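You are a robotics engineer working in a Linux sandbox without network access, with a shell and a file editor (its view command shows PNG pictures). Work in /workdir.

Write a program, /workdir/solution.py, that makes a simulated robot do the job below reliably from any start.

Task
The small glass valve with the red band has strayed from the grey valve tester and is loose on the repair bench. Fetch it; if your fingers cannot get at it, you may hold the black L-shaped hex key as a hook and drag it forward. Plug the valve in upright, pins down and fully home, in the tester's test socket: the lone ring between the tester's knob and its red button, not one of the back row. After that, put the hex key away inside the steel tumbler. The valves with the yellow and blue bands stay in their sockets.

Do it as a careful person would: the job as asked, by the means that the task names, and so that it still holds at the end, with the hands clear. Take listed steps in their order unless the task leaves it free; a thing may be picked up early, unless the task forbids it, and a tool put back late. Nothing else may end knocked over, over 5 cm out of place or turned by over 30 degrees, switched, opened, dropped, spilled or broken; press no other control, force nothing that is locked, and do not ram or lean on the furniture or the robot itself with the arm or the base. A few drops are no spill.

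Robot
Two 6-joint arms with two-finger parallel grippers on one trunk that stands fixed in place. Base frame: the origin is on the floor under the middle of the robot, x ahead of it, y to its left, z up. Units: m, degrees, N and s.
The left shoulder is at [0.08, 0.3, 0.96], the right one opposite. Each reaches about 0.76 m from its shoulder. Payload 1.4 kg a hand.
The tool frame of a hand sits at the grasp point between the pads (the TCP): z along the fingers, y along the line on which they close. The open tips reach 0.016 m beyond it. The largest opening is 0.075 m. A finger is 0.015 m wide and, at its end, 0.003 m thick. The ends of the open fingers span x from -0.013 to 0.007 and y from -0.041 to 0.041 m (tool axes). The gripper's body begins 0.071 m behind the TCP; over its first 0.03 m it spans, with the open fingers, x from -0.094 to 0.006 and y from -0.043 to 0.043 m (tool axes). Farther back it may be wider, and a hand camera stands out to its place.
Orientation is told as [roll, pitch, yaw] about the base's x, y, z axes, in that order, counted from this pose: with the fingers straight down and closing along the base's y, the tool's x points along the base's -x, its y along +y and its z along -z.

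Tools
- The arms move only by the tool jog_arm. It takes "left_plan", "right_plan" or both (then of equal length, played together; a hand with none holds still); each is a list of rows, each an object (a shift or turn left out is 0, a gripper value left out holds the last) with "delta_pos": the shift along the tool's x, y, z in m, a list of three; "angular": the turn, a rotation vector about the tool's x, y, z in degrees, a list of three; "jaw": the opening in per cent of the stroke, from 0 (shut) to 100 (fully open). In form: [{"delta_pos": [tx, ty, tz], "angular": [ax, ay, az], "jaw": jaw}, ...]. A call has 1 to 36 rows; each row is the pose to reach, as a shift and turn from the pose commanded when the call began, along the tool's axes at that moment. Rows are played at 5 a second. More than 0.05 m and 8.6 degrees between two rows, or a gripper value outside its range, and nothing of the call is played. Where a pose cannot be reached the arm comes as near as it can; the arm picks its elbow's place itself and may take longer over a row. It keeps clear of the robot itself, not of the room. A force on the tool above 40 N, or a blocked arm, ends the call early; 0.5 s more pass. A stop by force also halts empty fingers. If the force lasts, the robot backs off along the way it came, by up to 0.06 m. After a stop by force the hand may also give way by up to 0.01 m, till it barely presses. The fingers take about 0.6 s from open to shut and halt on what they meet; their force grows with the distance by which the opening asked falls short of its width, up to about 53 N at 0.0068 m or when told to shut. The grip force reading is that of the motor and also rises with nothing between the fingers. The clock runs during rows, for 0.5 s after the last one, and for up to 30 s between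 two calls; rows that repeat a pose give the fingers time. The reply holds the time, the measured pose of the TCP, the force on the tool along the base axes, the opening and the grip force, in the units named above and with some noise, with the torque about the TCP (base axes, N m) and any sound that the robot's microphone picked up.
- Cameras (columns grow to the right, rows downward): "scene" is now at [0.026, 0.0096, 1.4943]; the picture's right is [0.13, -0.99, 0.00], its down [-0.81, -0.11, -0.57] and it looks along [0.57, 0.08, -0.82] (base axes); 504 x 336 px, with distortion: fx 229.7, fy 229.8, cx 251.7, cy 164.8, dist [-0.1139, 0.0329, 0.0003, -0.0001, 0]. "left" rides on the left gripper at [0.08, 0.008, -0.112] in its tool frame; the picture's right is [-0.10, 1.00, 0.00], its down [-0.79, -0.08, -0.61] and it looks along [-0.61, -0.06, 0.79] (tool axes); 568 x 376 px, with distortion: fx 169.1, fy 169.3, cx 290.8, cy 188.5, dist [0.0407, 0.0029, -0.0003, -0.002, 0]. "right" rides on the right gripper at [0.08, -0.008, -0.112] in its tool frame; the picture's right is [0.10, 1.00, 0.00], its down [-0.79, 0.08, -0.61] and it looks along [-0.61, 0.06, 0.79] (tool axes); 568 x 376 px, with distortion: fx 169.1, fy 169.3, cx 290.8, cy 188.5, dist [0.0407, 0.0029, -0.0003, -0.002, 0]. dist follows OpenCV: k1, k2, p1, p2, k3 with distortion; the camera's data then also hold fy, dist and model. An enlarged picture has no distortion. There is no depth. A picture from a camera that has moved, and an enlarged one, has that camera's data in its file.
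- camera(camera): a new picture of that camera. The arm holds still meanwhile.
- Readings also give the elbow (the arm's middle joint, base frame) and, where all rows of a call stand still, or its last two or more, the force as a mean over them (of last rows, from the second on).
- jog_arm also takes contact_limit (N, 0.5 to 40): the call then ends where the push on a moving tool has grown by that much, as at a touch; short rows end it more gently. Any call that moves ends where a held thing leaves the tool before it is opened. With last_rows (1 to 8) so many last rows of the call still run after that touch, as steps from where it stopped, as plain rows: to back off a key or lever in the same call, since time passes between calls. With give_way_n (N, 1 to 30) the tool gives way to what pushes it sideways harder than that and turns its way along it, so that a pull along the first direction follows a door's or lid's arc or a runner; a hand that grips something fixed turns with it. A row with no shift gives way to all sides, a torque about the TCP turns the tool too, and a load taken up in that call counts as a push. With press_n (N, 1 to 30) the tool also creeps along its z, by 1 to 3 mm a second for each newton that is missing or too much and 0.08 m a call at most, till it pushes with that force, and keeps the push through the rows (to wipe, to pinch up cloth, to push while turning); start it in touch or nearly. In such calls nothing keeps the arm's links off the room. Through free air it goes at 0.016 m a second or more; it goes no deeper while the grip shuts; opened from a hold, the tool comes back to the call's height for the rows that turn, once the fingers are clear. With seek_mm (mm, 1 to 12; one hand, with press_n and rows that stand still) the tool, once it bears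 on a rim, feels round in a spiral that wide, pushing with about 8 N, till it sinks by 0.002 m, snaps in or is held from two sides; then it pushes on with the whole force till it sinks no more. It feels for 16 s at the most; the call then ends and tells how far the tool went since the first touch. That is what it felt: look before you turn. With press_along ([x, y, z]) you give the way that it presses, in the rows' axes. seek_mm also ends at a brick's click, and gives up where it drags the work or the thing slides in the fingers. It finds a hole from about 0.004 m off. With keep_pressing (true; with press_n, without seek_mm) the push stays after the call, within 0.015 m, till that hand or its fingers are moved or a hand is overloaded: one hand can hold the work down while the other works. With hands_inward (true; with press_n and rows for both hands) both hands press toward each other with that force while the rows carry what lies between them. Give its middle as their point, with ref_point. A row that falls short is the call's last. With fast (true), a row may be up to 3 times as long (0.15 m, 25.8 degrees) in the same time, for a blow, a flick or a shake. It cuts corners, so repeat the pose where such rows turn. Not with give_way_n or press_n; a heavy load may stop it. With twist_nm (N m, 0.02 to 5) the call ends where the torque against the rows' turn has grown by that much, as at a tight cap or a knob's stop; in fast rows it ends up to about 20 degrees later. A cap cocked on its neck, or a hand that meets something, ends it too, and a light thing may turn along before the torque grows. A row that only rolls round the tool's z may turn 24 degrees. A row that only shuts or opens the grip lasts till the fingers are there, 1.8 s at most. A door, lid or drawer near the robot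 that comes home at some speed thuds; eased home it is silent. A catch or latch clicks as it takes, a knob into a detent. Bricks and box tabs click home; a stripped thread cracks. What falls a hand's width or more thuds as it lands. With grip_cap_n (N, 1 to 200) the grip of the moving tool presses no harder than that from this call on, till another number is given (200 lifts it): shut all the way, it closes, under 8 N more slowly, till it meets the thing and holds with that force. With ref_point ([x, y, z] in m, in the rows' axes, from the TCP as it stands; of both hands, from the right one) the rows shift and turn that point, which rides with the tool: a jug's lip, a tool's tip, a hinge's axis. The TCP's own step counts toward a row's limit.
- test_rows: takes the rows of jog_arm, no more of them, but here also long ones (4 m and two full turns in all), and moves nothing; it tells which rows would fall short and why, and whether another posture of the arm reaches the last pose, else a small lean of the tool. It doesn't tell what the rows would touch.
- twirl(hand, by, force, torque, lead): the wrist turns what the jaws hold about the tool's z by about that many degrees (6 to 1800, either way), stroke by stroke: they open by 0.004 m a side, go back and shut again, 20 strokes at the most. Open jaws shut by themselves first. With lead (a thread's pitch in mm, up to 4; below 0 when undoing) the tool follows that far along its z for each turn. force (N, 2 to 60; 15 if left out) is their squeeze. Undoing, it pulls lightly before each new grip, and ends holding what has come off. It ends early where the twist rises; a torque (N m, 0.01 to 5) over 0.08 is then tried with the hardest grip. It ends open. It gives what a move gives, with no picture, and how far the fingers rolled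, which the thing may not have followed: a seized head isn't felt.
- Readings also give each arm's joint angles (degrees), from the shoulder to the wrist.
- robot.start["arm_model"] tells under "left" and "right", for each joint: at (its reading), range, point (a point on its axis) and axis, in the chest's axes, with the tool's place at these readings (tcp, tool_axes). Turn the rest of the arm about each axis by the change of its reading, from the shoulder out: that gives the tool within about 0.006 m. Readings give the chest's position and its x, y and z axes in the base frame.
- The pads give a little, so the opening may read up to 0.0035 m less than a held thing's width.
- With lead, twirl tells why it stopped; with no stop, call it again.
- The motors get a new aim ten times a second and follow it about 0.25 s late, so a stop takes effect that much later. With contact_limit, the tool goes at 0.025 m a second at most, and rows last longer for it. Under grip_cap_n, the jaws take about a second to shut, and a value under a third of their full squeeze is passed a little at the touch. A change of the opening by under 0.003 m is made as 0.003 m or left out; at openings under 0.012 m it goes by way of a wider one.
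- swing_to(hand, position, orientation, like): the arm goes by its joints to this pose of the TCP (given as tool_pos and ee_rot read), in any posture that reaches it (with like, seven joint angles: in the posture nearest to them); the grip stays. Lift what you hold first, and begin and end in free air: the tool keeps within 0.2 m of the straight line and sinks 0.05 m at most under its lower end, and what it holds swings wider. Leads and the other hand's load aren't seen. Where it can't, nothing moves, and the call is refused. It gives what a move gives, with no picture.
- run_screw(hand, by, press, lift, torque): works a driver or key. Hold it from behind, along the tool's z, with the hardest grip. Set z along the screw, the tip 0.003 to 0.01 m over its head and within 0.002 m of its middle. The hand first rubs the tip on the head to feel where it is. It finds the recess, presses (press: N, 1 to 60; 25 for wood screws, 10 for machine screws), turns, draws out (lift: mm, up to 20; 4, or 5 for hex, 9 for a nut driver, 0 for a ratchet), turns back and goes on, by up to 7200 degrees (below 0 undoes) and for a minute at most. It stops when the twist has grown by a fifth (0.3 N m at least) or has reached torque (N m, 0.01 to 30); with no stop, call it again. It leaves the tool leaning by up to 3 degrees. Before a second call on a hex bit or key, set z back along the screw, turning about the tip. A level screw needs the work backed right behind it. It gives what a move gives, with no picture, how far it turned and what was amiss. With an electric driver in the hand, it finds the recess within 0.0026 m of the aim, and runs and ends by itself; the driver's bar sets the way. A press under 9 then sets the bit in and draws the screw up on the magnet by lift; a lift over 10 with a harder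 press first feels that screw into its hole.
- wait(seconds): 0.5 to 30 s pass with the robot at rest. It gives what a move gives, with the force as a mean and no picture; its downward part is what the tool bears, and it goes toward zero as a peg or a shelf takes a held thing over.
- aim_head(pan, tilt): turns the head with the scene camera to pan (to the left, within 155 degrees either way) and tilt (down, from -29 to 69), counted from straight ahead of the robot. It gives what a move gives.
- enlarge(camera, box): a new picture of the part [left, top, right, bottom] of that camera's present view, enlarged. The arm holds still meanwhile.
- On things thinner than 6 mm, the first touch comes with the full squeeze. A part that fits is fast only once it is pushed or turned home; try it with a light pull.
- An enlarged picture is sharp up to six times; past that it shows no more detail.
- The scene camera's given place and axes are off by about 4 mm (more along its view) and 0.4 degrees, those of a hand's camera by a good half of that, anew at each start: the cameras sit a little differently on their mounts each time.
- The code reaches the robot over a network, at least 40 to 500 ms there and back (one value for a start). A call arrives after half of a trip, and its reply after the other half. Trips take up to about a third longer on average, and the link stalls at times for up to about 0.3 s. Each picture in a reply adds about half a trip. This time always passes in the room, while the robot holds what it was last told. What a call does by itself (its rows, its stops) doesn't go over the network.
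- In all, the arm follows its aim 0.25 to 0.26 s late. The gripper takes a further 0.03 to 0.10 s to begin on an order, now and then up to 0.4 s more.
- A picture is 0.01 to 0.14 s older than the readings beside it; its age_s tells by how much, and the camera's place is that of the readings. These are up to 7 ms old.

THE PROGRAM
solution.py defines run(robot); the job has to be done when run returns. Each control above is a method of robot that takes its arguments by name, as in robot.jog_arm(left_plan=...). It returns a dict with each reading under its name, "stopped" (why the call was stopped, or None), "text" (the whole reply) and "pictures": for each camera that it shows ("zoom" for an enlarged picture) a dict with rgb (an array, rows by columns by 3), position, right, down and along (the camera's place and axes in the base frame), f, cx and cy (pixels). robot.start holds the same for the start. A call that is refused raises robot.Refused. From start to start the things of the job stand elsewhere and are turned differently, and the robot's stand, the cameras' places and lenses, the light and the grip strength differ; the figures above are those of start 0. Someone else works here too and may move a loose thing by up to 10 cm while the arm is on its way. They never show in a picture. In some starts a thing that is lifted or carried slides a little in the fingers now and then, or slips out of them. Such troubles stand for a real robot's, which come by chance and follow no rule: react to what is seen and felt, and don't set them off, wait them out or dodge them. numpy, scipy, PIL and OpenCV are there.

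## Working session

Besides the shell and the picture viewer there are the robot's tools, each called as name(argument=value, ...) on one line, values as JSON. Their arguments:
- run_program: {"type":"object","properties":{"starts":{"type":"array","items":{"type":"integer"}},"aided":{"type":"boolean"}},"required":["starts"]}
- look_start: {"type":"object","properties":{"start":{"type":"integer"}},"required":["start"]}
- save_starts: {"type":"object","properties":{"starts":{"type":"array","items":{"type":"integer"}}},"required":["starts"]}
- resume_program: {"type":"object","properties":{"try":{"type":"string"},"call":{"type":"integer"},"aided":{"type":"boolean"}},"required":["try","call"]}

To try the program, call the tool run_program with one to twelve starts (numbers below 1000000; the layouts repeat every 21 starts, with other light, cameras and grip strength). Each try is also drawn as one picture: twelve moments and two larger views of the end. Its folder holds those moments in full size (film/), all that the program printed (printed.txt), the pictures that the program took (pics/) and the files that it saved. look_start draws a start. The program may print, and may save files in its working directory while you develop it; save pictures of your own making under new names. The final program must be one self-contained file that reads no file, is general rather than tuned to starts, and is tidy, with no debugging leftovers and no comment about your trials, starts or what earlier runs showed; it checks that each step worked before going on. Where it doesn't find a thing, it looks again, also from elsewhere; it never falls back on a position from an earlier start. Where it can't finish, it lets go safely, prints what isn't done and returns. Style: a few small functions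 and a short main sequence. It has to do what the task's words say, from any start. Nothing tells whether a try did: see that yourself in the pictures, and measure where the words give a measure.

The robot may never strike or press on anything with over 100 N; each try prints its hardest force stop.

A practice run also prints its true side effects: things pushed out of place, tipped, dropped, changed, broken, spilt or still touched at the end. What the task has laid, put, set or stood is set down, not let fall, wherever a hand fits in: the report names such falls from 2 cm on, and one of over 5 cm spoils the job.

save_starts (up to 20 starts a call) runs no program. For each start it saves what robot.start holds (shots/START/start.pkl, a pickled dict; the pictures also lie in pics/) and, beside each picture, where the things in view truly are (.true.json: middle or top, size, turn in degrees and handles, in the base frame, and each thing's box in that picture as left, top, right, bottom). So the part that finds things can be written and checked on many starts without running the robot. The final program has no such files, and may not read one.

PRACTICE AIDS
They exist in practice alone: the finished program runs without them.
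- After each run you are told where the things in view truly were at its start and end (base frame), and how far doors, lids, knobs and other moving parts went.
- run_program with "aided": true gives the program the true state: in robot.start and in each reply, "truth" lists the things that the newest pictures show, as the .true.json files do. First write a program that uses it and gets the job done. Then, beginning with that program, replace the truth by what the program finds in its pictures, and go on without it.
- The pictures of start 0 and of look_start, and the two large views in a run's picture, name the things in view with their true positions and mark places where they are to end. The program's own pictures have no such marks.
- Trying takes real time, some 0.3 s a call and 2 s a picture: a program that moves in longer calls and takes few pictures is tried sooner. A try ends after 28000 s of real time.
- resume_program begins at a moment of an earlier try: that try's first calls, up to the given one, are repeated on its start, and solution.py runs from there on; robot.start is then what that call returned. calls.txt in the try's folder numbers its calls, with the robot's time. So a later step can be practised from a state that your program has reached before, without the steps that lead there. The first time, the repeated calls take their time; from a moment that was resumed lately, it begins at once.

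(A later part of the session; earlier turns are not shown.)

run_program(starts=[1])

```text
start 1: the program ran to its end; ended at 33 s after 36 calls; force stops 0; side effects: none; picture: runs/007_start1/film.png
truly, at the start (base frame, m): banded valve middle [0.7, 0.32, 0.853], turned 0.0 degrees; valve tester test socket middle [0.626, 0.06, 0.892], turned -90.0 degrees; hex key middle [0.53, 0.216, 0.822], turned 105.0 degrees; steel tumbler middle [0.527, -0.068, 0.864], turned -15.0 degrees; heater voltage knob middle [0.626, 0.155, 0.899], turned to 0.0 degrees (shut 0.0, open 120.0); valve tester power switch middle [0.626, -0.14, 0.896], turned to -7.0 degrees (shut -7.0, open 7.0); shorts test button middle [0.621, -0.085, 0.894], slid to -0.0 (shut 0.0, open 0.003); crimping lever middle [0.599, -0.55, 1.007], turned to -50.0 degrees (shut -50.0, open 3.0); emission test button middle [0.621, -0.03, 0.894], slid to -0.0 (shut 0.0, open 0.003); small parts drawer middle [0.636, 0.5, 0.716], slid to 0.0 (shut 0.0, open 0.3); banded valve middle [0.741, 0.13, 0.918], turned -90.0 degrees; waxing sponge middle [0.536, -0.67, 0.836]; banded valve middle [0.741, 0.08, 0.918], turned -90.0 degrees; soldering iron middle [0.781, 0.53, 0.863], turned -90.0 degrees; string drawer middle [0.636, 0.0, 0.716], slid to 0.0 (shut 0.0, open 0.3); soldering iron stand middle [0.756, 0.53, 0.846], turned -90.0 degrees
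truly, at the end (base frame, m): banded valve middle [0.7, 0.32, 0.853], turned 0.0 degrees; valve tester test socket middle [0.626, 0.06, 0.892], turned -90.0 degrees; hex key middle [0.53, 0.216, 0.822], turned 105.0 degrees; steel tumbler middle [0.527, -0.068, 0.864], turned -15.0 degrees; heater voltage knob middle [0.626, 0.155, 0.899], turned to 0.0 degrees (shut 0.0, open 120.0); emission test button middle [0.621, -0.03, 0.894], slid to -0.0 (shut 0.0, open 0.003); banded valve middle [0.741, 0.08, 0.918], turned -90.0 degrees; banded valve middle [0.741, 0.13, 0.918], turned -90.0 degrees; shorts test button middle [0.621, -0.085, 0.894], slid to -0.0 (shut 0.0, open 0.003); valve tester power switch middle [0.626, -0.14, 0.896], turned to -7.0 degrees (shut -7.0, open 7.0); string drawer middle [0.636, 0.0, 0.716], slid to 0.0 (shut 0.0, open 0.3); current limit knob middle [0.897, 0.04, 0.948], turned to 135.0 degrees (shut 0.0, open 270.0); crimping lever middle [0.599, -0.55, 1.007], turned to -50.0 degrees (shut -50.0, open 3.0); dummy load switch middle [0.9, -0.135, 0.952], turned to -7.0 degrees (shut -7.0, open 7.0); waxing sponge middle [0.536, -0.67, 0.836]; extractor fan middle [0.914, 0.34, 0.935], turned to -0.0 degrees (shut 0.0, open 360.0)
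truly, parts that move: heater voltage knob turns from 0 (shut) to 120 (open) degrees: 0 at the start, 0 to 0 on the way, 0 at the end; valve tester power switch turns from -7 (shut) to 7 (open) degrees: -7 at the start, -7 to -7 on the way, -7 at the end; shorts test button slides from 0 (shut) to 3 (open) mm: -0 at the start, -0 to -0 on the way, -0 at the end; crimping lever turns from -50 (shut) to 3 (open) degrees: -50 at the start, -50 to -50 on the way, -50 at the end; emission test button slides from 0 (shut) to 3 (open) mm: -0 at the start, -0 to -0 on the way, -0 at the end; small parts drawer slides from 0 (shut) to 300 (open) mm: 0 at the start, 0 to 0 on the way, 0 at the end; string drawer slides from 0 (shut) to 300 (open) mm: 0 at the start, 0 to 0 on the way, 0 at the end; current limit knob turns from 0 (shut) to 270 (open) degrees: 135 at the start, 135 to 135 on the way, 135 at the end
move left err mm [ 1.3  0.5 -5.1] deg [-0.2  0.8 -0.1] F [-0.2, -1.5, -2.6] None []
swing lag [-0.41  0.55 -0.6   0.13  0.2  -0.07]
wait [-0.03  0.56 -0.52  0.02  0.17 -0.11]
0.3 q [ 0.18 -0.53 -0.49 -0.05 -0.17  0.14] F [-1.4, 0.6, -0.1]
0.6 q [ 0.4  -0.19  0.02  0.39  0.41  0.26] F [-7.0, 5.4, -2.2]
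0.9 q [ 0.77 -0.16  0.11  0.37  0.6   0.4 ] F [1.7, -0.5, 1.5]
1.2 q [0.92 0.49 0.66 0.79 0.64 0.95] F [-10.3, 4.5, -3.7]
1.5 q [1.33 0.9  1.04 0.97 1.18 1.04] F [-5.4, 3.1, -1.3]
1.8 q [1.51 1.13 1.2  1.19 1.25 1.59] F [-6.3, 3.7, -2.2]
2.1 q [1.88 1.57 2.03 2.06 1.68 1.95] F [-8.4, 4.8, -2.5]
1.8 q [1.8  1.57 2.1  1.87 1.62 1.7 ] F [2.0, -0.2, 1.9]
1.5 q [1.58 1.53 1.69 1.5  1.52 1.7 ] F [4.6, -1.9, 2.2]
1.2 q [1.31 1.51 1.62 1.47 1.49 1.67] F [-0.6, -0.2, -0.9]
0.9 q [1.05 1.51 1.21 0.97 1.29 1.26] F [3.3, -1.9, 0.3]
0.6 q [0.76 1.48 1.18 0.93 1.04 1.06] F [7.4, -4.1, 2.2]
0.3 q [ 0.41  1.08  0.14 -0.03  0.62  0.75] F [4.2, -2.2, 0.0]
0.0 q [0.16 1.07 0.14 0.01 0.41 0.58] F [0.2, -0.9, -0.4]
-0.3 q [-0.2   0.97  0.11 -0.02  0.    0.27] F [-0.1, -1.0, -1.3]
-0.6 q [-0.38  0.23 -0.39 -0.32 -0.27 -0.4 ] F [11.4, -6.0, 2.8]
-0.9 q [-0.6   0.23 -0.4  -0.29 -0.37 -0.49] F [2.0, -1.0, -1.1]
-1.2 q [-0.96 -0.24 -0.88 -0.81 -0.8  -0.86] F [5.0, -2.7, 0.3]
-1.5 q [-1.3  -0.23 -0.88 -0.79 -1.09 -1.11] F [-1.1, -0.5, -1.1]
-1.2 q [-1.1  -0.27 -0.89 -0.89 -0.96 -1.03] F [7.5, -2.3, 2.3]
-0.9 q [-1.1  -0.23 -1.08 -0.99 -1.01 -0.95] F [-6.4, 2.6, -4.2]
-0.6 q [-0.89 -0.25 -1.08 -1.01 -0.97 -0.94] F [4.3, -1.0, 0.4]
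-0.3 q [-0.44 -0.27 -0.3  -0.02 -0.41 -0.62] F [-3.6, 2.3, -1.9]
0.0 q [-0.11 -0.18 -0.27 -0.05 -0.19 -0.33] F [-1.0, 0.9, -1.3]
0.3 q [ 0.17 -0.19 -0.28 -0.01  0.12 -0.06] F [-6.2, 3.5, -2.0]
0.6 q [ 0.4  -0.19 -0.23  0.21  0.3   0.35] F [-5.3, 2.6, -2.3]
0.9 q [ 0.84 -0.07 -0.09  0.28  0.65  0.59] F [-2.1, 1.2, 0.3]
1.0 q [0.87 0.02 0.02 0.36 0.62 0.8 ] F [-6.7, 5.0, -2.0]
1.1 q [0.94 0.12 0.11 0.39 0.71 0.87] F [-5.0, 2.7, -1.6]
1.2 q [1.13 0.44 0.6  0.69 1.1  0.87] F [-6.4, 2.2, -2.1]
1.3 q [1.25 0.51 0.67 0.64 1.2  0.96] F [-4.0, 2.0, -0.6]
1.4 q [1.23 0.83 1.14 1.18 1.12 1.28] F [-11.5, 5.1, -4.1]
wait [1.21 0.85 1.23 1.17 1.12 1.26]
```

```bash
cd /workdir; cat runs/007*/printed.txt | head -16
```

```text
move left err mm [ 1.3  0.5 -5.1] deg [-0.2  0.8 -0.1] F [-0.2, -1.5, -2.6] None []
swing lag [-0.41  0.55 -0.6   0.13  0.2  -0.07]
wait [-0.03  0.56 -0.52  0.02  0.17 -0.11]
0.3 q [ 0.18 -0.53 -0.49 -0.05 -0.17  0.14] F [-1.4, 0.6, -0.1]
0.6 q [ 0.4  -0.19  0.02  0.39  0.41  0.26] F [-7.0, 5.4, -2.2]
0.9 q [ 0.77 -0.16  0.11  0.37  0.6   0.4 ] F [1.7, -0.5, 1.5]
1.2 q [0.92 0.49 0.66 0.79 0.64 0.95] F [-10.3, 4.5, -3.7]
1.5 q [1.33 0.9  1.04 0.97 1.18 1.04] F [-5.4, 3.1, -1.3]
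1.8 q [1.51 1.13 1.2  1.19 1.25 1.59] F [-6.3, 3.7, -2.2]
2.1 q [1.88 1.57 2.03 2.06 1.68 1.95] F [-8.4, 4.8, -2.5]
1.8 q [1.8  1.57 2.1  1.87 1.62 1.7 ] F [2.0, -0.2, 1.9]
1.5 q [1.58 1.53 1.69 1.5  1.52 1.7 ] F [4.6, -1.9, 2.2]
1.2 q [1.31 1.51 1.62 1.47 1.49 1.67] F [-0.6, -0.2, -0.9]
0.9 q [1.05 1.51 1.21 0.97 1.29 1.26] F [3.3, -1.9, 0.3]
0.6 q [0.76 1.48 1.18 0.93 1.04 1.06] F [7.4, -4.1, 2.2]
0.3 q [ 0.41  1.08  0.14 -0.03  0.62  0.75] F [4.2, -2.2, 0.0]
```

```bash
cd /workdir; ls . dev runs shots; cat dev/lib.py; cat dev/mot.py
```

```text
.:
dev
pics
runs
shots
solution.py
start0

dev:
ba.py
ba005.pkl
ba005g.pkl
ba006.pkl
ba2.py
fit2.py
fit3.py
fit4.py
fit5.py
fit6.py
fitm.py
gauge.py
geo.py
lag.py
lib.py
lm.py
m0.png
m1.png
m2.png
m3.png
m4.png
m5.png
mont.py
mot.py
obs006.pkl
ortho.py
ov.py
reach.py
tab.py
v.png

runs:
003_start44
004_start0
005_start0
006_start0
006_start21
006_start42
007_start1

shots:
0
1
10
11
12
13
14
15
16
17
18
19
20
21
3
4
44
5
6
7
8
9
import numpy as np, cv2, pickle, json
from scipy.spatial.transform import Rotation as Rot
R0=np.diag([-1.,1,-1])
def rot_of(rpy): return Rot.from_euler('xyz',rpy,degrees=True).as_matrix()@R0
def rpy_of(R): return Rot.from_matrix(R@R0.T).as_euler('xyz',degrees=True)
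def aim(yaw,pitch,roll=0):
    "tool pointing at heading yaw, leaned pitch from straight down"
    return Rot.from_euler('ZY',[yaw,-pitch],degrees=True).as_matrix()@R0@Rot.from_euler('z',roll,degrees=True).as_matrix()
def K_of(p): return np.array([[p['f'],0,p['cx']],[0,p.get('fy',p['f']),p['cy']],[0,0,1.]])
def camR(p):
    M=np.array([p['right'],p['down'],p['along']],float).T
    u,_,v=np.linalg.svd(M); return u@v
def proj(p,X):
    X=np.atleast_2d(np.array(X,float)); Y=(X-p['position'])@camR(p)
    d=np.array(p.get('dist',np.zeros(5)),float)
    return cv2.projectPoints(Y,np.zeros(3),np.zeros(3),K_of(p),d)[0][:,0]
def ray(p,uv):
    uv=np.atleast_2d(np.array(uv,float))
    d=np.array(p.get('dist',np.zeros(5)),float)
    n=cv2.undistortPoints(uv[:,None],K_of(p),d)[:,0]
    return np.c_[n,np.ones(len(n))]@camR(p).T
def onz(p,uv,z):
    r=ray(p,uv); return p['position']+r*((z-p['position'][2])/r[:,2])[:,None]
class Kin:
    def __init__(s,st,side):
        m=st['arm_model'][side]; s.at=np.array(m['at']); s.rng=np.array(m['range'])
        s.pt=np.array(m['point'])+np.array(st['chest position']); s.ax=np.array(m['axis'])
        s.tcp=np.array(m['tcp'])+np.array(st['chest position']); s.R=np.array(m['tool_axes']).T
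        u,_,v=np.linalg.svd(s.R); s.R=u@v
        s.idx=[0,1,3,4,5,6]
    def fk(s,q,jac=False):
        R=np.eye(3);t=np.zeros(3);P=[];A=[]
        for i in s.idx:
            a=s.ax[i]/np.linalg.norm(s.ax[i])
            P.append(R@s.pt[i]+t);A.append(R@a)
            Ri=cv2.Rodrigues(a*np.radians(q[i]-s.at[i]))[0]
            t=t+R@(s.pt[i]-Ri@s.pt[i]);R=R@Ri
        p=R@s.tcp+t;Rt=R@s.R
        if jac:
            A=np.array(A);P=np.array(P)
            return p,Rt,np.vstack([np.cross(A,p-P).T,A.T]),P
        return p,Rt
    def ik(s,p,R,q0=None,n=60):
        q=np.array(s.at if q0 is None else q0,float)
        for _ in range(n):
            pp,RR,J,_=s.fk(q,True)
            e=np.r_[p-pp,0.2*cv2.Rodrigues(R@RR.T)[0].ravel()]
            if np.linalg.norm(e)<2e-4: break
            J=J.copy();J[3:]*=0.2
            d=np.degrees(J.T@np.linalg.solve(J@J.T+1e-4*np.eye(6),e))
            d*=min(1,15/np.abs(d).max())
            q[s.idx]+=d;q=np.clip(q,s.rng[:,0],s.rng[:,1])
        return q,np.linalg.norm(e)
def loadpic(f):
    p=json.load(open(f[:-4]+'.json')); p={k:(np.array(v) if isinstance(v,list) else v) for k,v in p.items()}
    p['rgb']=cv2.imread(f)[:,:,::-1].copy(); return p
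class Rig:
    def __init__(s,robot):
        s.r=robot; s.last=robot.start; s.log=[]; s.kin={h:Kin(robot.start,h) for h in('left','right')} if 'arm_model' in robot.start else None
    def call(s,name,tag='',**k):
        r=getattr(s.r,name)(**k)
        if 'left_tool_pos' in r: s.last=r
        s.log.append(dict(name=name,tag=tag,args=k,reply=r,state={a:b for a,b in s.last.items() if a not in('pictures','truth','text')}))
        return r
    def pose(s,h): return np.array(s.last[h+'_tool_pos']),rot_of(s.last[h+'_ee_rot'])
    def shift(s,h,dp,dR=None,jaw=None,step=0.02,turn=6,hold=0,tag='',**k):
        p,R=s.pose(h); d=R.T@np.array(dp,float); w=np.zeros(3) if dR is None else Rot.from_matrix(R.T@dR@R).as_rotvec(degrees=True)
        n=int(min(36-hold,max(1,np.ceil(np.linalg.norm(d)/step),np.ceil(np.linalg.norm(w)/turn))))
        rows=[dict(delta_pos=(d*min(1,i/n)).tolist(),angular=(w*min(1,i/n)).tolist()) for i in range(1,n+1+hold)]
        if jaw is not None: rows[0]['jaw']=jaw
        return s.call('jog_arm',tag,**{h+'_plan':rows},**k)
    def move(s,h,p,R,**k):
        p0,R0_=s.pose(h); r=s.shift(h,np.array(p)-p0,R@R0_.T,**k)
        p1,R1=s.pose(h); print('move',h,'err mm',np.round((p1-p)*1e3,1),'deg',np.round(Rot.from_matrix(R1@R.T).as_rotvec(degrees=True),1),'F',s.last[h+'_ft_force'],r['stopped'],list(r['pictures']))
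        return r
    def swing(s,h,p,R):
        return s.call('swing_to',hand=h,position=list(map(float,p)),orientation=rpy_of(R).tolist())
    def pic(s,c,tag=''): return s.call('camera',tag,camera=c)['pictures'][c]
    def zoom(s,c,p,X,k=6,tag=''):
        h,w=p['rgb'].shape[:2]; u,v=proj(p,X)[0]
        u=np.clip(u,w/2/k,w-w/2/k);v=np.clip(v,h/2/k,h-h/2/k)
        return s.call('enlarge',tag,camera=c,box=[float(u-w/2/k),float(v-h/2/k),float(u+w/2/k),float(v+h/2/k)])['pictures']['zoom']
    def save(s): pickle.dump((s.r.start,s.log),open('log.pkl','wb'))
```

```bash
cd /workdir; cat dev/lm.py; cat dev/fit6.py; cat solution.py; cat dev/ov.py dev/mont.py
```

```text
from lib import *
from scipy.optimize import least_squares
np.set_printoptions(precision=2,suppress=True,linewidth=200)
def setpose(p,c,R): return dict(p,position=c,right=R[:,0],down=R[:,1],along=R[:,2])
def disc(r,n=24):
    a=np.arange(n)*2*np.pi/n;N=np.c_[np.cos(a),np.sin(a),0*a];return r*N,N
def oblong(a,b,n=8):
    t=np.linspace(-.85,.85,n);P=[];N=[]
    for s in(1,-1):
        P+=[[s*a,b*u,0] for u in t]+[[a*u,s*b,0] for u in t];N+=[[s,0,0]]*n+[[0,s,0]]*n
    return np.array(P),np.array(N,float)
# name: centre, [(outline, z near, z far, polarity)]
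MARKS={'meter':([.106,-.0998],[(oblong(.0245,.0425),.002,-.0005,1)]),
 'button':([-.005,-.09],[(disc(.0098),.001,.007,1)]),
 'knob':([0,.095],[(disc(.0095),.019,.019,1)]),
 'socket':([0,0],[(disc(.0127),.0005,.002,1),(disc(.0088),.0025,.001,-1)]),
 'spare':([.115,.12],[(disc(.0127),.0005,.002,1),(disc(.0088),.0025,.001,-1)])}
def mark_edges(name,S,Rz,eye,M=None):
    c,parts=(M or MARKS)[name];c=S+Rz@np.r_[c,0];P=[];T=[];sg=[]
    for (p,n),zn,zf,s in parts:
        p=c+p@Rz.T;n=n@Rz.T;near=((eye-p)*n).sum(1)>0
        p[:,2]+=np.where(near,zn,zf);P.append(p);T.append(np.cross([0,0,1],n)*s)
    return np.vstack(P),np.vstack(T)
def slopes(p,sig=.8):
    L=cv2.GaussianBlur(np.log(p['rgb'][...,0].astype(np.float32)+15),(0,0),sig)
    return np.stack([cv2.Scharr(L,-1,1,0),cv2.Scharr(L,-1,0,1)],-1)/32
def edges2d(p,P,T):
    uv=proj(p,P);t=proj(p,P+1e-4*T)-uv;w=np.linalg.norm(t,axis=1);return uv,np.c_[t[:,1],-t[:,0]]/w[:,None],w/w.sum()
def samp(G,uv): 
    sh=uv.shape[:-1];u=uv.reshape(-1,sh[-1],2).astype(np.float32)
    return cv2.remap(G,u,None,cv2.INTER_CUBIC).reshape(*sh,-1)
def match(G,uv,n,w,reach):
    s=np.zeros(2)
    for r,step in((reach,1),(1,.25),(.25,.0625)):
        a=np.arange(-r,r+1e-6,step);S=s+np.stack(np.meshgrid(a,a),-1).reshape(-1,2)
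        g=samp(G,uv[None]+S[:,None]);m=np.linalg.norm(g,axis=2);d=(g*n).sum(2)
        sc=(d*np.abs(d)/(m+.02)**(1.5))@w;i=sc.argmax();s=S[i]
    return s,((d[i]>.8*m[i])&(m[i]>.03))@w
def measure(p,S,Rz,M=None):
    G=slopes(p);R=camR(p);c=p['position'];sig=np.r_[[.02]*3,[.07]*3];obs=[]
    cam=lambda z:setpose(p,c+z[:3],Rot.from_rotvec(z[3:]).as_matrix()@R)
    z=np.zeros(6);Pz=np.diag(sig**2);H,W=G.shape[:2]
    for name in list(MARKS)*2:
        obs=[o for o in obs if o[0]!=name]
        q=cam(z);P,T=mark_edges(name,S,Rz,q['position'],M);X=P.mean(0)
        if ((P-q['position'])@camR(q))[:,2].min()<.04: continue
        u=proj(q,X)[0]
        if not(5<u[0]<W-5 and 5<u[1]<H-5):continue
        J=np.array([(proj(cam(z+1e-4*e),X)[0]-u)/1e-4 for e in np.eye(6)]).T
        reach=int(min(60,3*np.sqrt(np.linalg.eigvalsh(J@Pz@J.T)[1])+3))
        s,ql=match(G,*edges2d(q,P,T),reach)
        if ql<.7: continue
        obs.append((name,X,u+s,ql))
        r=least_squares(lambda z:np.r_[(proj(cam(z),[o[1] for o in obs])-[o[2] for o in obs]).ravel()/.5,z/sig],z);z=r.x;Pz=np.linalg.inv(r.jac.T@r.jac)
    return obs,cam(z),(np.abs(r.fun[:-6]).max()*.5 if obs else 9),z
if __name__=='__main__':
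    from mont import mont
    S=np.array([.626,.06,.89]);out={};ims=[]
    for s in(0,21,42):
        st,log=pickle.load(open(f'/workdir/runs/006_start{s}/log.pkl','rb'));out[s]=[];line=''
        for e in log:
            if e['tag'] not in('cal','z'):continue
            p=list(e['reply']['pictures'].values())[0]
            if e['tag']=='z': p=dict(p)
            obs,q,res,z=measure(p,S,np.eye(3))
            line+=f"{e['tag'][0]}{len(obs)}:{res:.1f} "
            out[s].append((e['state'],{k:v for k,v in p.items() if k!='rgb'},obs,res,e['tag']))
        print(s,line)
    pickle.dump(out,open('obs006.pkl','wb'))
from fit3 import *
B=pickle.load(open('ba006.pkl','rb'))
def run(show=False,**sg):
  sig=np.concatenate([np.ones(m)*sg.get(n,0) for n,m in SL.items()]);on=sig>0;print('==',sg)
  def full(x): z=np.zeros(len(sig));z[on]=x*sig[on];return z
  for s,d in data.items():
    ids,Cb,Rb=B[s]
    def res(x):
        C,R,_,_=campose(d,full(x[1:]));return np.c_[(C[ids]-S-(Cb-S)*(1+x[0]/100))*1e3,Rot.from_matrix(R[ids]@Rb.transpose(0,2,1)).as_rotvec(degrees=True)]
    x=least_squares(lambda x:np.r_[(res(x)/[.5,.5,.5,.1,.1,.1]).ravel(),x],np.zeros(on.sum()+1),loss='soft_l1').x;e=res(x)
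    print(' mad',1.48*np.median(np.abs(e),0),'sc %.2f'%x[0],*[f'{n} {v}' for n,v in split(full(x[1:])).items() if n in sg])
    if show and s==21:
        for i,r in zip(ids,e): print(d['Q'][i].round(),d['sg'][i].round(),r)
if __name__=='__main__':
  b=dict(off=4,cam=2,camr=.2,base=20,baser=1)
  run(**b);run(**b,back=.2,sag=1);run(**b,back=.2,sag=1,link=5)
exec(open('/workdir/dev/lib.py').read()); exec(open('/workdir/dev/mot.py').read())
np.set_printoptions(precision=2,suppress=True,linewidth=200)
def run(robot):
    g=Rig(robot);K=g.kin['left'];I=K.idx
    def meas():
        q=np.array(g.last['left_joint angles']);p,R,J,_=K.fk(q,True);pp,RR=g.pose('left')
        A=np.vstack([J[:3]*np.pi/180/3e-5,J[3:]/.03,np.eye(6)/.03]);b=np.r_[(pp-p)/3e-5,Rot.from_matrix(RR@R.T).as_rotvec(degrees=True)/.03,np.zeros(6)]
        q[I]+=np.linalg.lstsq(A,b,rcond=None)[0];return q
    def jog(qa,path,**k):
        p0,R0_=K.fk(qa);rows=[]
        for q in path:
            p,R=K.fk(q);rows.append(dict(delta_pos=(R0_.T@(p-p0)).tolist(),angular=Rot.from_matrix(R0_.T@R).as_rotvec(degrees=True).tolist()))
        return g.call('jog_arm',left_plan=rows,**k)
    try:
        g.move('left',[0.40,0.3,1.02],aim(0,10))
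        P,R=np.array([.6,.07,1.0]),aim(-22,50);g.swing('left',P,R);qc,_=K.ik(P,R);q0=qc.copy()
        print('swing lag',(qc-meas())[I]);g.call('wait',seconds=1);print('wait',(qc-meas())[I])
        sg=np.array([1,1,0,-1,1,1,1])
        for d in [.3]*7+[-.3]*12+[.3]*8+[.1]*5:
            qn=qc+sg*d;jog(qc,[qn]);qc=qn;m=meas();print('%.1f'%(qc-q0)[0],'q',((m-q0)*sg)[I],'F',g.last['left_ft_force'])
        g.call('wait',seconds=3);print('wait',((meas()-q0)*sg)[I])
    finally: g.save()
from lib import *
from mont import mont
import glob,sys
def circ(c,r,n=40): a=np.linspace(0,2*np.pi,n); return np.array(c)+r*np.c_[np.cos(a),np.sin(a),0*a]
def rect(x0,x1,y0,y1,z): 
    P=np.array([[x0,y0,z],[x1,y0,z],[x1,y1,z],[x0,y1,z],[x0,y0,z]]); return np.vstack([np.linspace(P[i],P[i+1],20) for i in range(4)])
M=[circ([0,0,.002],.0127),circ([.115,.12,.002],.0127),circ([-.005,-.09,.007],.0097),circ([0,.095,.0185],.0095),rect(.075,.125,-.1425,-.0575,.009),rect(-.06,.16,-.24,.16,0),rect(-.06,.16,-.24,.16,-.07),circ([.115,.07,.007],.0108),circ([.115,.02,.007],.0108),circ([.115,.07,.05],.0108),circ([.115,.02,.05],.0108)]
def draw(im,p,curves,k,col):
    for c in curves:
        ok=((c-p['position'])@camR(p))[:,2]>0.03
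        if ok.sum()>1: cv2.polylines(im,[(((proj(p,c[ok])+.5)*k-.5)*8).astype(np.int32)],False,col,1,cv2.LINE_AA,3)
if __name__=='__main__':
    st,log=pickle.load(open(glob.glob(f'/workdir/runs/005*/log.pkl')[0],'rb'))
    E=[e for e in log if e['tag'] in('cal','small')];pics=[e['reply']['pictures']['left'] for e in E]
    C,Rs=pickle.load(open('ba005.pkl','rb'))
    ims=[]
    for i in (0,1,6,14):
        p=pics[i];k=1.5;im=cv2.resize(p['rgb'][:,:,::-1],None,fx=k,fy=k,interpolation=cv2.INTER_CUBIC)
        W=[m+[.626,.06,.89] for m in M]
        draw(im,p,W,k,(0,255,0))
        q=dict(p,position=C[i],right=Rs[i][:,0],down=Rs[i][:,1],along=Rs[i][:,2]);draw(im,q,W,k,(255,0,255))
        ims.append(im)
    mont(ims)
import cv2,glob,numpy as np,sys
def mont(fs,out='/workdir/dev/v.png',cols=2,w=852):
    ims=[]
    for f in fs:
        im=cv2.imread(f) if isinstance(f,str) else f
        im=cv2.resize(im,(w,int(w*0.662)),interpolation=cv2.INTER_CUBIC if w>im.shape[1] else cv2.INTER_AREA)
        if isinstance(f,str): cv2.putText(im,f.split('/')[-1][:-4],(5,20),0,0.6,(0,255,255),1)
        ims.append(im)
    while len(ims)%cols: ims.append(ims[0]*0)
    cv2.imwrite(out,np.vstack([np.hstack(ims[k:k+cols]) for k in range(0,len(ims),cols)]))
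if __name__=='__main__':
    d=sys.argv[1]; fs=[]
    for a in sys.argv[4:]: fs+=sorted(glob.glob(f'/workdir/runs/{d}*/pics/{int(a):03d}_*.png'))
    mont(fs,cols=int(sys.argv[2]),w=int(sys.argv[3]))
```

View /workdir/start0/pics/000_scene.png

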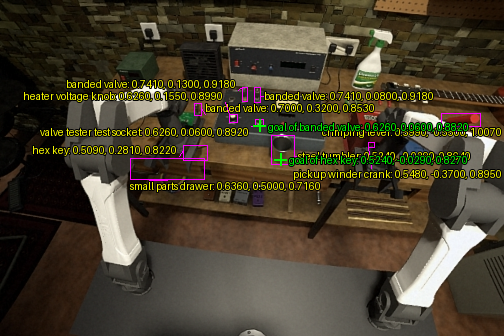

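```bash
cd /workdir; ls runs/005_start0 runs/005_start0/pics | head -80; ls runs/006_start0/pics | grep -v json | tr '\n' ' '; cat runs/006_start0/calls.txt | tail -22 | cut -c1-200; cat shots/0/pics/*scene.true.json | head -120
```

```text
runs/005_start0:
calls.txt
film
film.png
log.pkl
pics
printed.txt
solution.py

runs/005_start0/pics:
000_left.json
000_left.png
000_right.json
000_right.png
000_scene.json
000_scene.png
001_zoom.json
001_zoom.png
011_left.json
011_left.png
012_zoom.json
012_zoom.png
013_right.json
013_right.png
014_zoom.json
014_zoom.png
019_left.json
019_left.png
021_left.json
021_left.png
023_left.json
023_left.png
026_left.json
026_left.png
028_left.json
028_left.png
030_left.json
030_left.png
032_left.json
032_left.png
035_left.json
035_left.png
037_left.json
037_left.png
039_left.json
039_left.png
041_left.json
041_left.png
044_left.json
044_left.png
046_left.json
046_left.png
048_left.json
048_left.png
051_left.json
051_left.png
053_left.json
053_left.png
055_left.json
055_left.png
057_left.json
057_left.png
059_left.json
059_left.png
062_left.json
062_left.png
064_left.json
064_left.png
066_left.json
066_left.png
068_left.json
068_left.png
070_left.json
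070_left.png
073_left.json
073_left.png
075_left.json
075_left.png
077_left.json
077_left.png
000_left.png 000_right.png 000_scene.png 006_left.png 009_left.png 013_left.png 016_left.png 019_left.png 023_left.png 024_zoom.png 025_zoom.png 028_left.png 032_left.png 035_left.png 038_left.png 042_left.png 045_left.png 046_zoom.png 047_zoom.png 051_left.png 054_left.png 058_left.png 061_left.png 064_left.png 068_left.png 069_zoom.png 070_zoom.png 073_left.png 077_left.png 080_left.png 084_left.png 087_left.png 090_left.png 091_zoom.png 093_zoom.png 096_left.png 099_left.png 103_left.png 106_left.png 110_left.png 113_left.png 114_zoom.png 115_zoom.png 119_left.png 122_left.png 125_left.png 129_left.png 132_left.png 136_left.png 137_zoom.png 138_zoom.png 141_left.png 145_left.png 148_left.png 152_left.png 155_left.png 158_left.png 159_zoom.png 160_zoom.png 164_left.png 167_left.png 170_zoom.png 171_zoom.png 172_zoom.png 173_zoom.png 174_zoom.png 175_zoom.png 134 100.0 s camera
135 101.3 s swing_to
136 102.4 s wait
137 102.5 s camera
138 103.6 s swing_to
139 104.8 s wait
140 104.9 s camera
141 105.1 s enlarge
142 105.3 s enlarge
143 106.4 s swing_to
144 107.5 s wait
145 107.6 s camera
146 109.0 s swing_to
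147 110.1 s wait
148 110.2 s camera
149 111.8 s swing_to
150 111.9 s enlarge
151 112.1 s enlarge
152 112.3 s enlarge
153 112.5 s enlarge
154 112.7 s enlarge
155 112.8 s enlarge
{"time_s": 0.0, "things": [{"name": "banded valve", "centre": [0.7, 0.32, 0.853], "size": [0.021, 0.021, 0.066], "yaw": 0.0, "tilt": 0, "foot_top_z": [0.82, 0.886], "box": [194, 103, 201, 115]}, {"name": "valve tester test socket", "centre": [0.626, 0.06, 0.892], "size": [0.026, 0.026, 0.003], "yaw": -90.0, "tilt": 0, "foot_top_z": [0.89, 0.893], "box": [255, 119, 263, 125]}, {"name": "hex key", "centre": [0.509, 0.281, 0.822], "size": [0.095, 0.036, 0.005], "yaw": 118.0, "tilt": 0, "foot_top_z": [0.82, 0.825], "handles": [[0.527, 0.28, 0.822]], "box": [183, 145, 207, 160]}, {"name": "steel tumbler", "centre": [0.524, -0.029, 0.864], "size": [0.076, 0.074, 0.087], "yaw": 42.0, "tilt": 0, "foot_top_z": [0.82, 0.907], "box": [271, 135, 294, 164]}, {"name": "pickup winder crank", "centre": [0.548, -0.37, 0.895], "handles": [[0.531, -0.388, 0.895]], "moves": "turns", "axis": [1.0, 0.0, 0.0], "pivot": [0.566, -0.34, 0.895], "now": 0.0, "shut_open": [0.0, 360.0], "box": [368, 142, 374, 147]}, {"name": "heater voltage knob", "centre": [0.626, 0.155, 0.899], "handles": [[0.626, 0.155, 0.903]], "moves": "turns", "axis": [0.0, 0.0, -1.0], "pivot": [0.626, 0.155, 0.89], "now": 0.0, "shut_open": [0.0, 120.0], "box": [229, 114, 237, 122]}, {"name": "valve tester power switch", "centre": [0.626, -0.14, 0.896], "handles": [[0.619, -0.14, 0.899]], "moves": "turns", "axis": [0.0, -1.0, 0.0], "pivot": [0.626, -0.14, 0.895], "now": -7.0, "shut_open": [-7.0, 7.0]}, {"name": "shorts test button", "centre": [0.621, -0.085, 0.894], "handles": [[0.621, -0.085, 0.897]], "moves": "slides", "axis": [0.0, 0.0, -1.0], "now":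 -0.0, "shut_open": [0.0, 0.003]}, {"name": "pickup bobbin", "centre": [0.716, -0.34, 0.895], "moves": "turns", "axis": [1.0, 0.0, 0.0], "pivot": [0.706, -0.34, 0.895], "now": 0.0, "shut_open": [0.0, 360.0]}, {"name": "crimping lever", "centre": [0.599, -0.55, 1.007], "handles": [[0.561, -0.55, 1.053]], "moves": "turns", "axis": [0.0, -1.0, 0.0], "pivot": [0.696, -0.55, 0.892], "now": -50.0, "shut_open": [-50.0, 3.0], "box": [441, 113, 480, 126]}, {"name": "emission test button", "centre": [0.621, -0.03, 0.894], "handles": [[0.621, -0.03, 0.897]], "moves": "slides", "axis": [0.0, 0.0, -1.0], "now": -0.0, "shut_open": [0.0, 0.003]}, {"name": "small parts drawer", "centre": [0.636, 0.5, 0.716], "handles": [[0.45, 0.5, 0.73]], "moves": "slides", "axis": [-1.0, 0.0, 0.0], "now": 0.0, "shut_open": [0.0, 0.3], "box": [130, 158, 204, 179]}, {"name": "banded valve", "centre": [0.741, 0.13, 0.918], "size": [0.021, 0.021, 0.066], "yaw": -90.0, "tilt": 0, "foot_top_z": [0.885, 0.951], "box": [242, 87, 247, 101]}, {"name": "solder reel", "centre": [0.766, 0.42, 0.834], "size": [0.054, 0.054, 0.028], "yaw": 0.0, "tilt": 0, "foot_top_z": [0.82, 0.848]}, {"name": "waxing sponge", "centre": [0.536, -0.67, 0.836], "corners": [[0.497, -0.633, 0.823], [0.487, -0.692, 0.837], [0.575, -0.707, 0.849], [0.585, -0.648, 0.823]], "top_z": 0.852}, {"name": "banded valve", "centre": [0.741, 0.08, 0.918], "size": [0.021, 0.021, 0.066], "yaw": -90.0, "tilt": 0, "foot_top_z": [0.885, 0.951], "box": [254, 87, 260, 102]}]}
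```

```bash
cd /workdir; python3 dev/mont.py 006_start0 3 600 170 171 172 173 174 175; cp dev/v.png dev/m0.png; python3 dev/mont.py 005_start0 3 600 19 39 59 66 73 77; cp dev/v.png dev/m1.png
```

```text
(no output)
```

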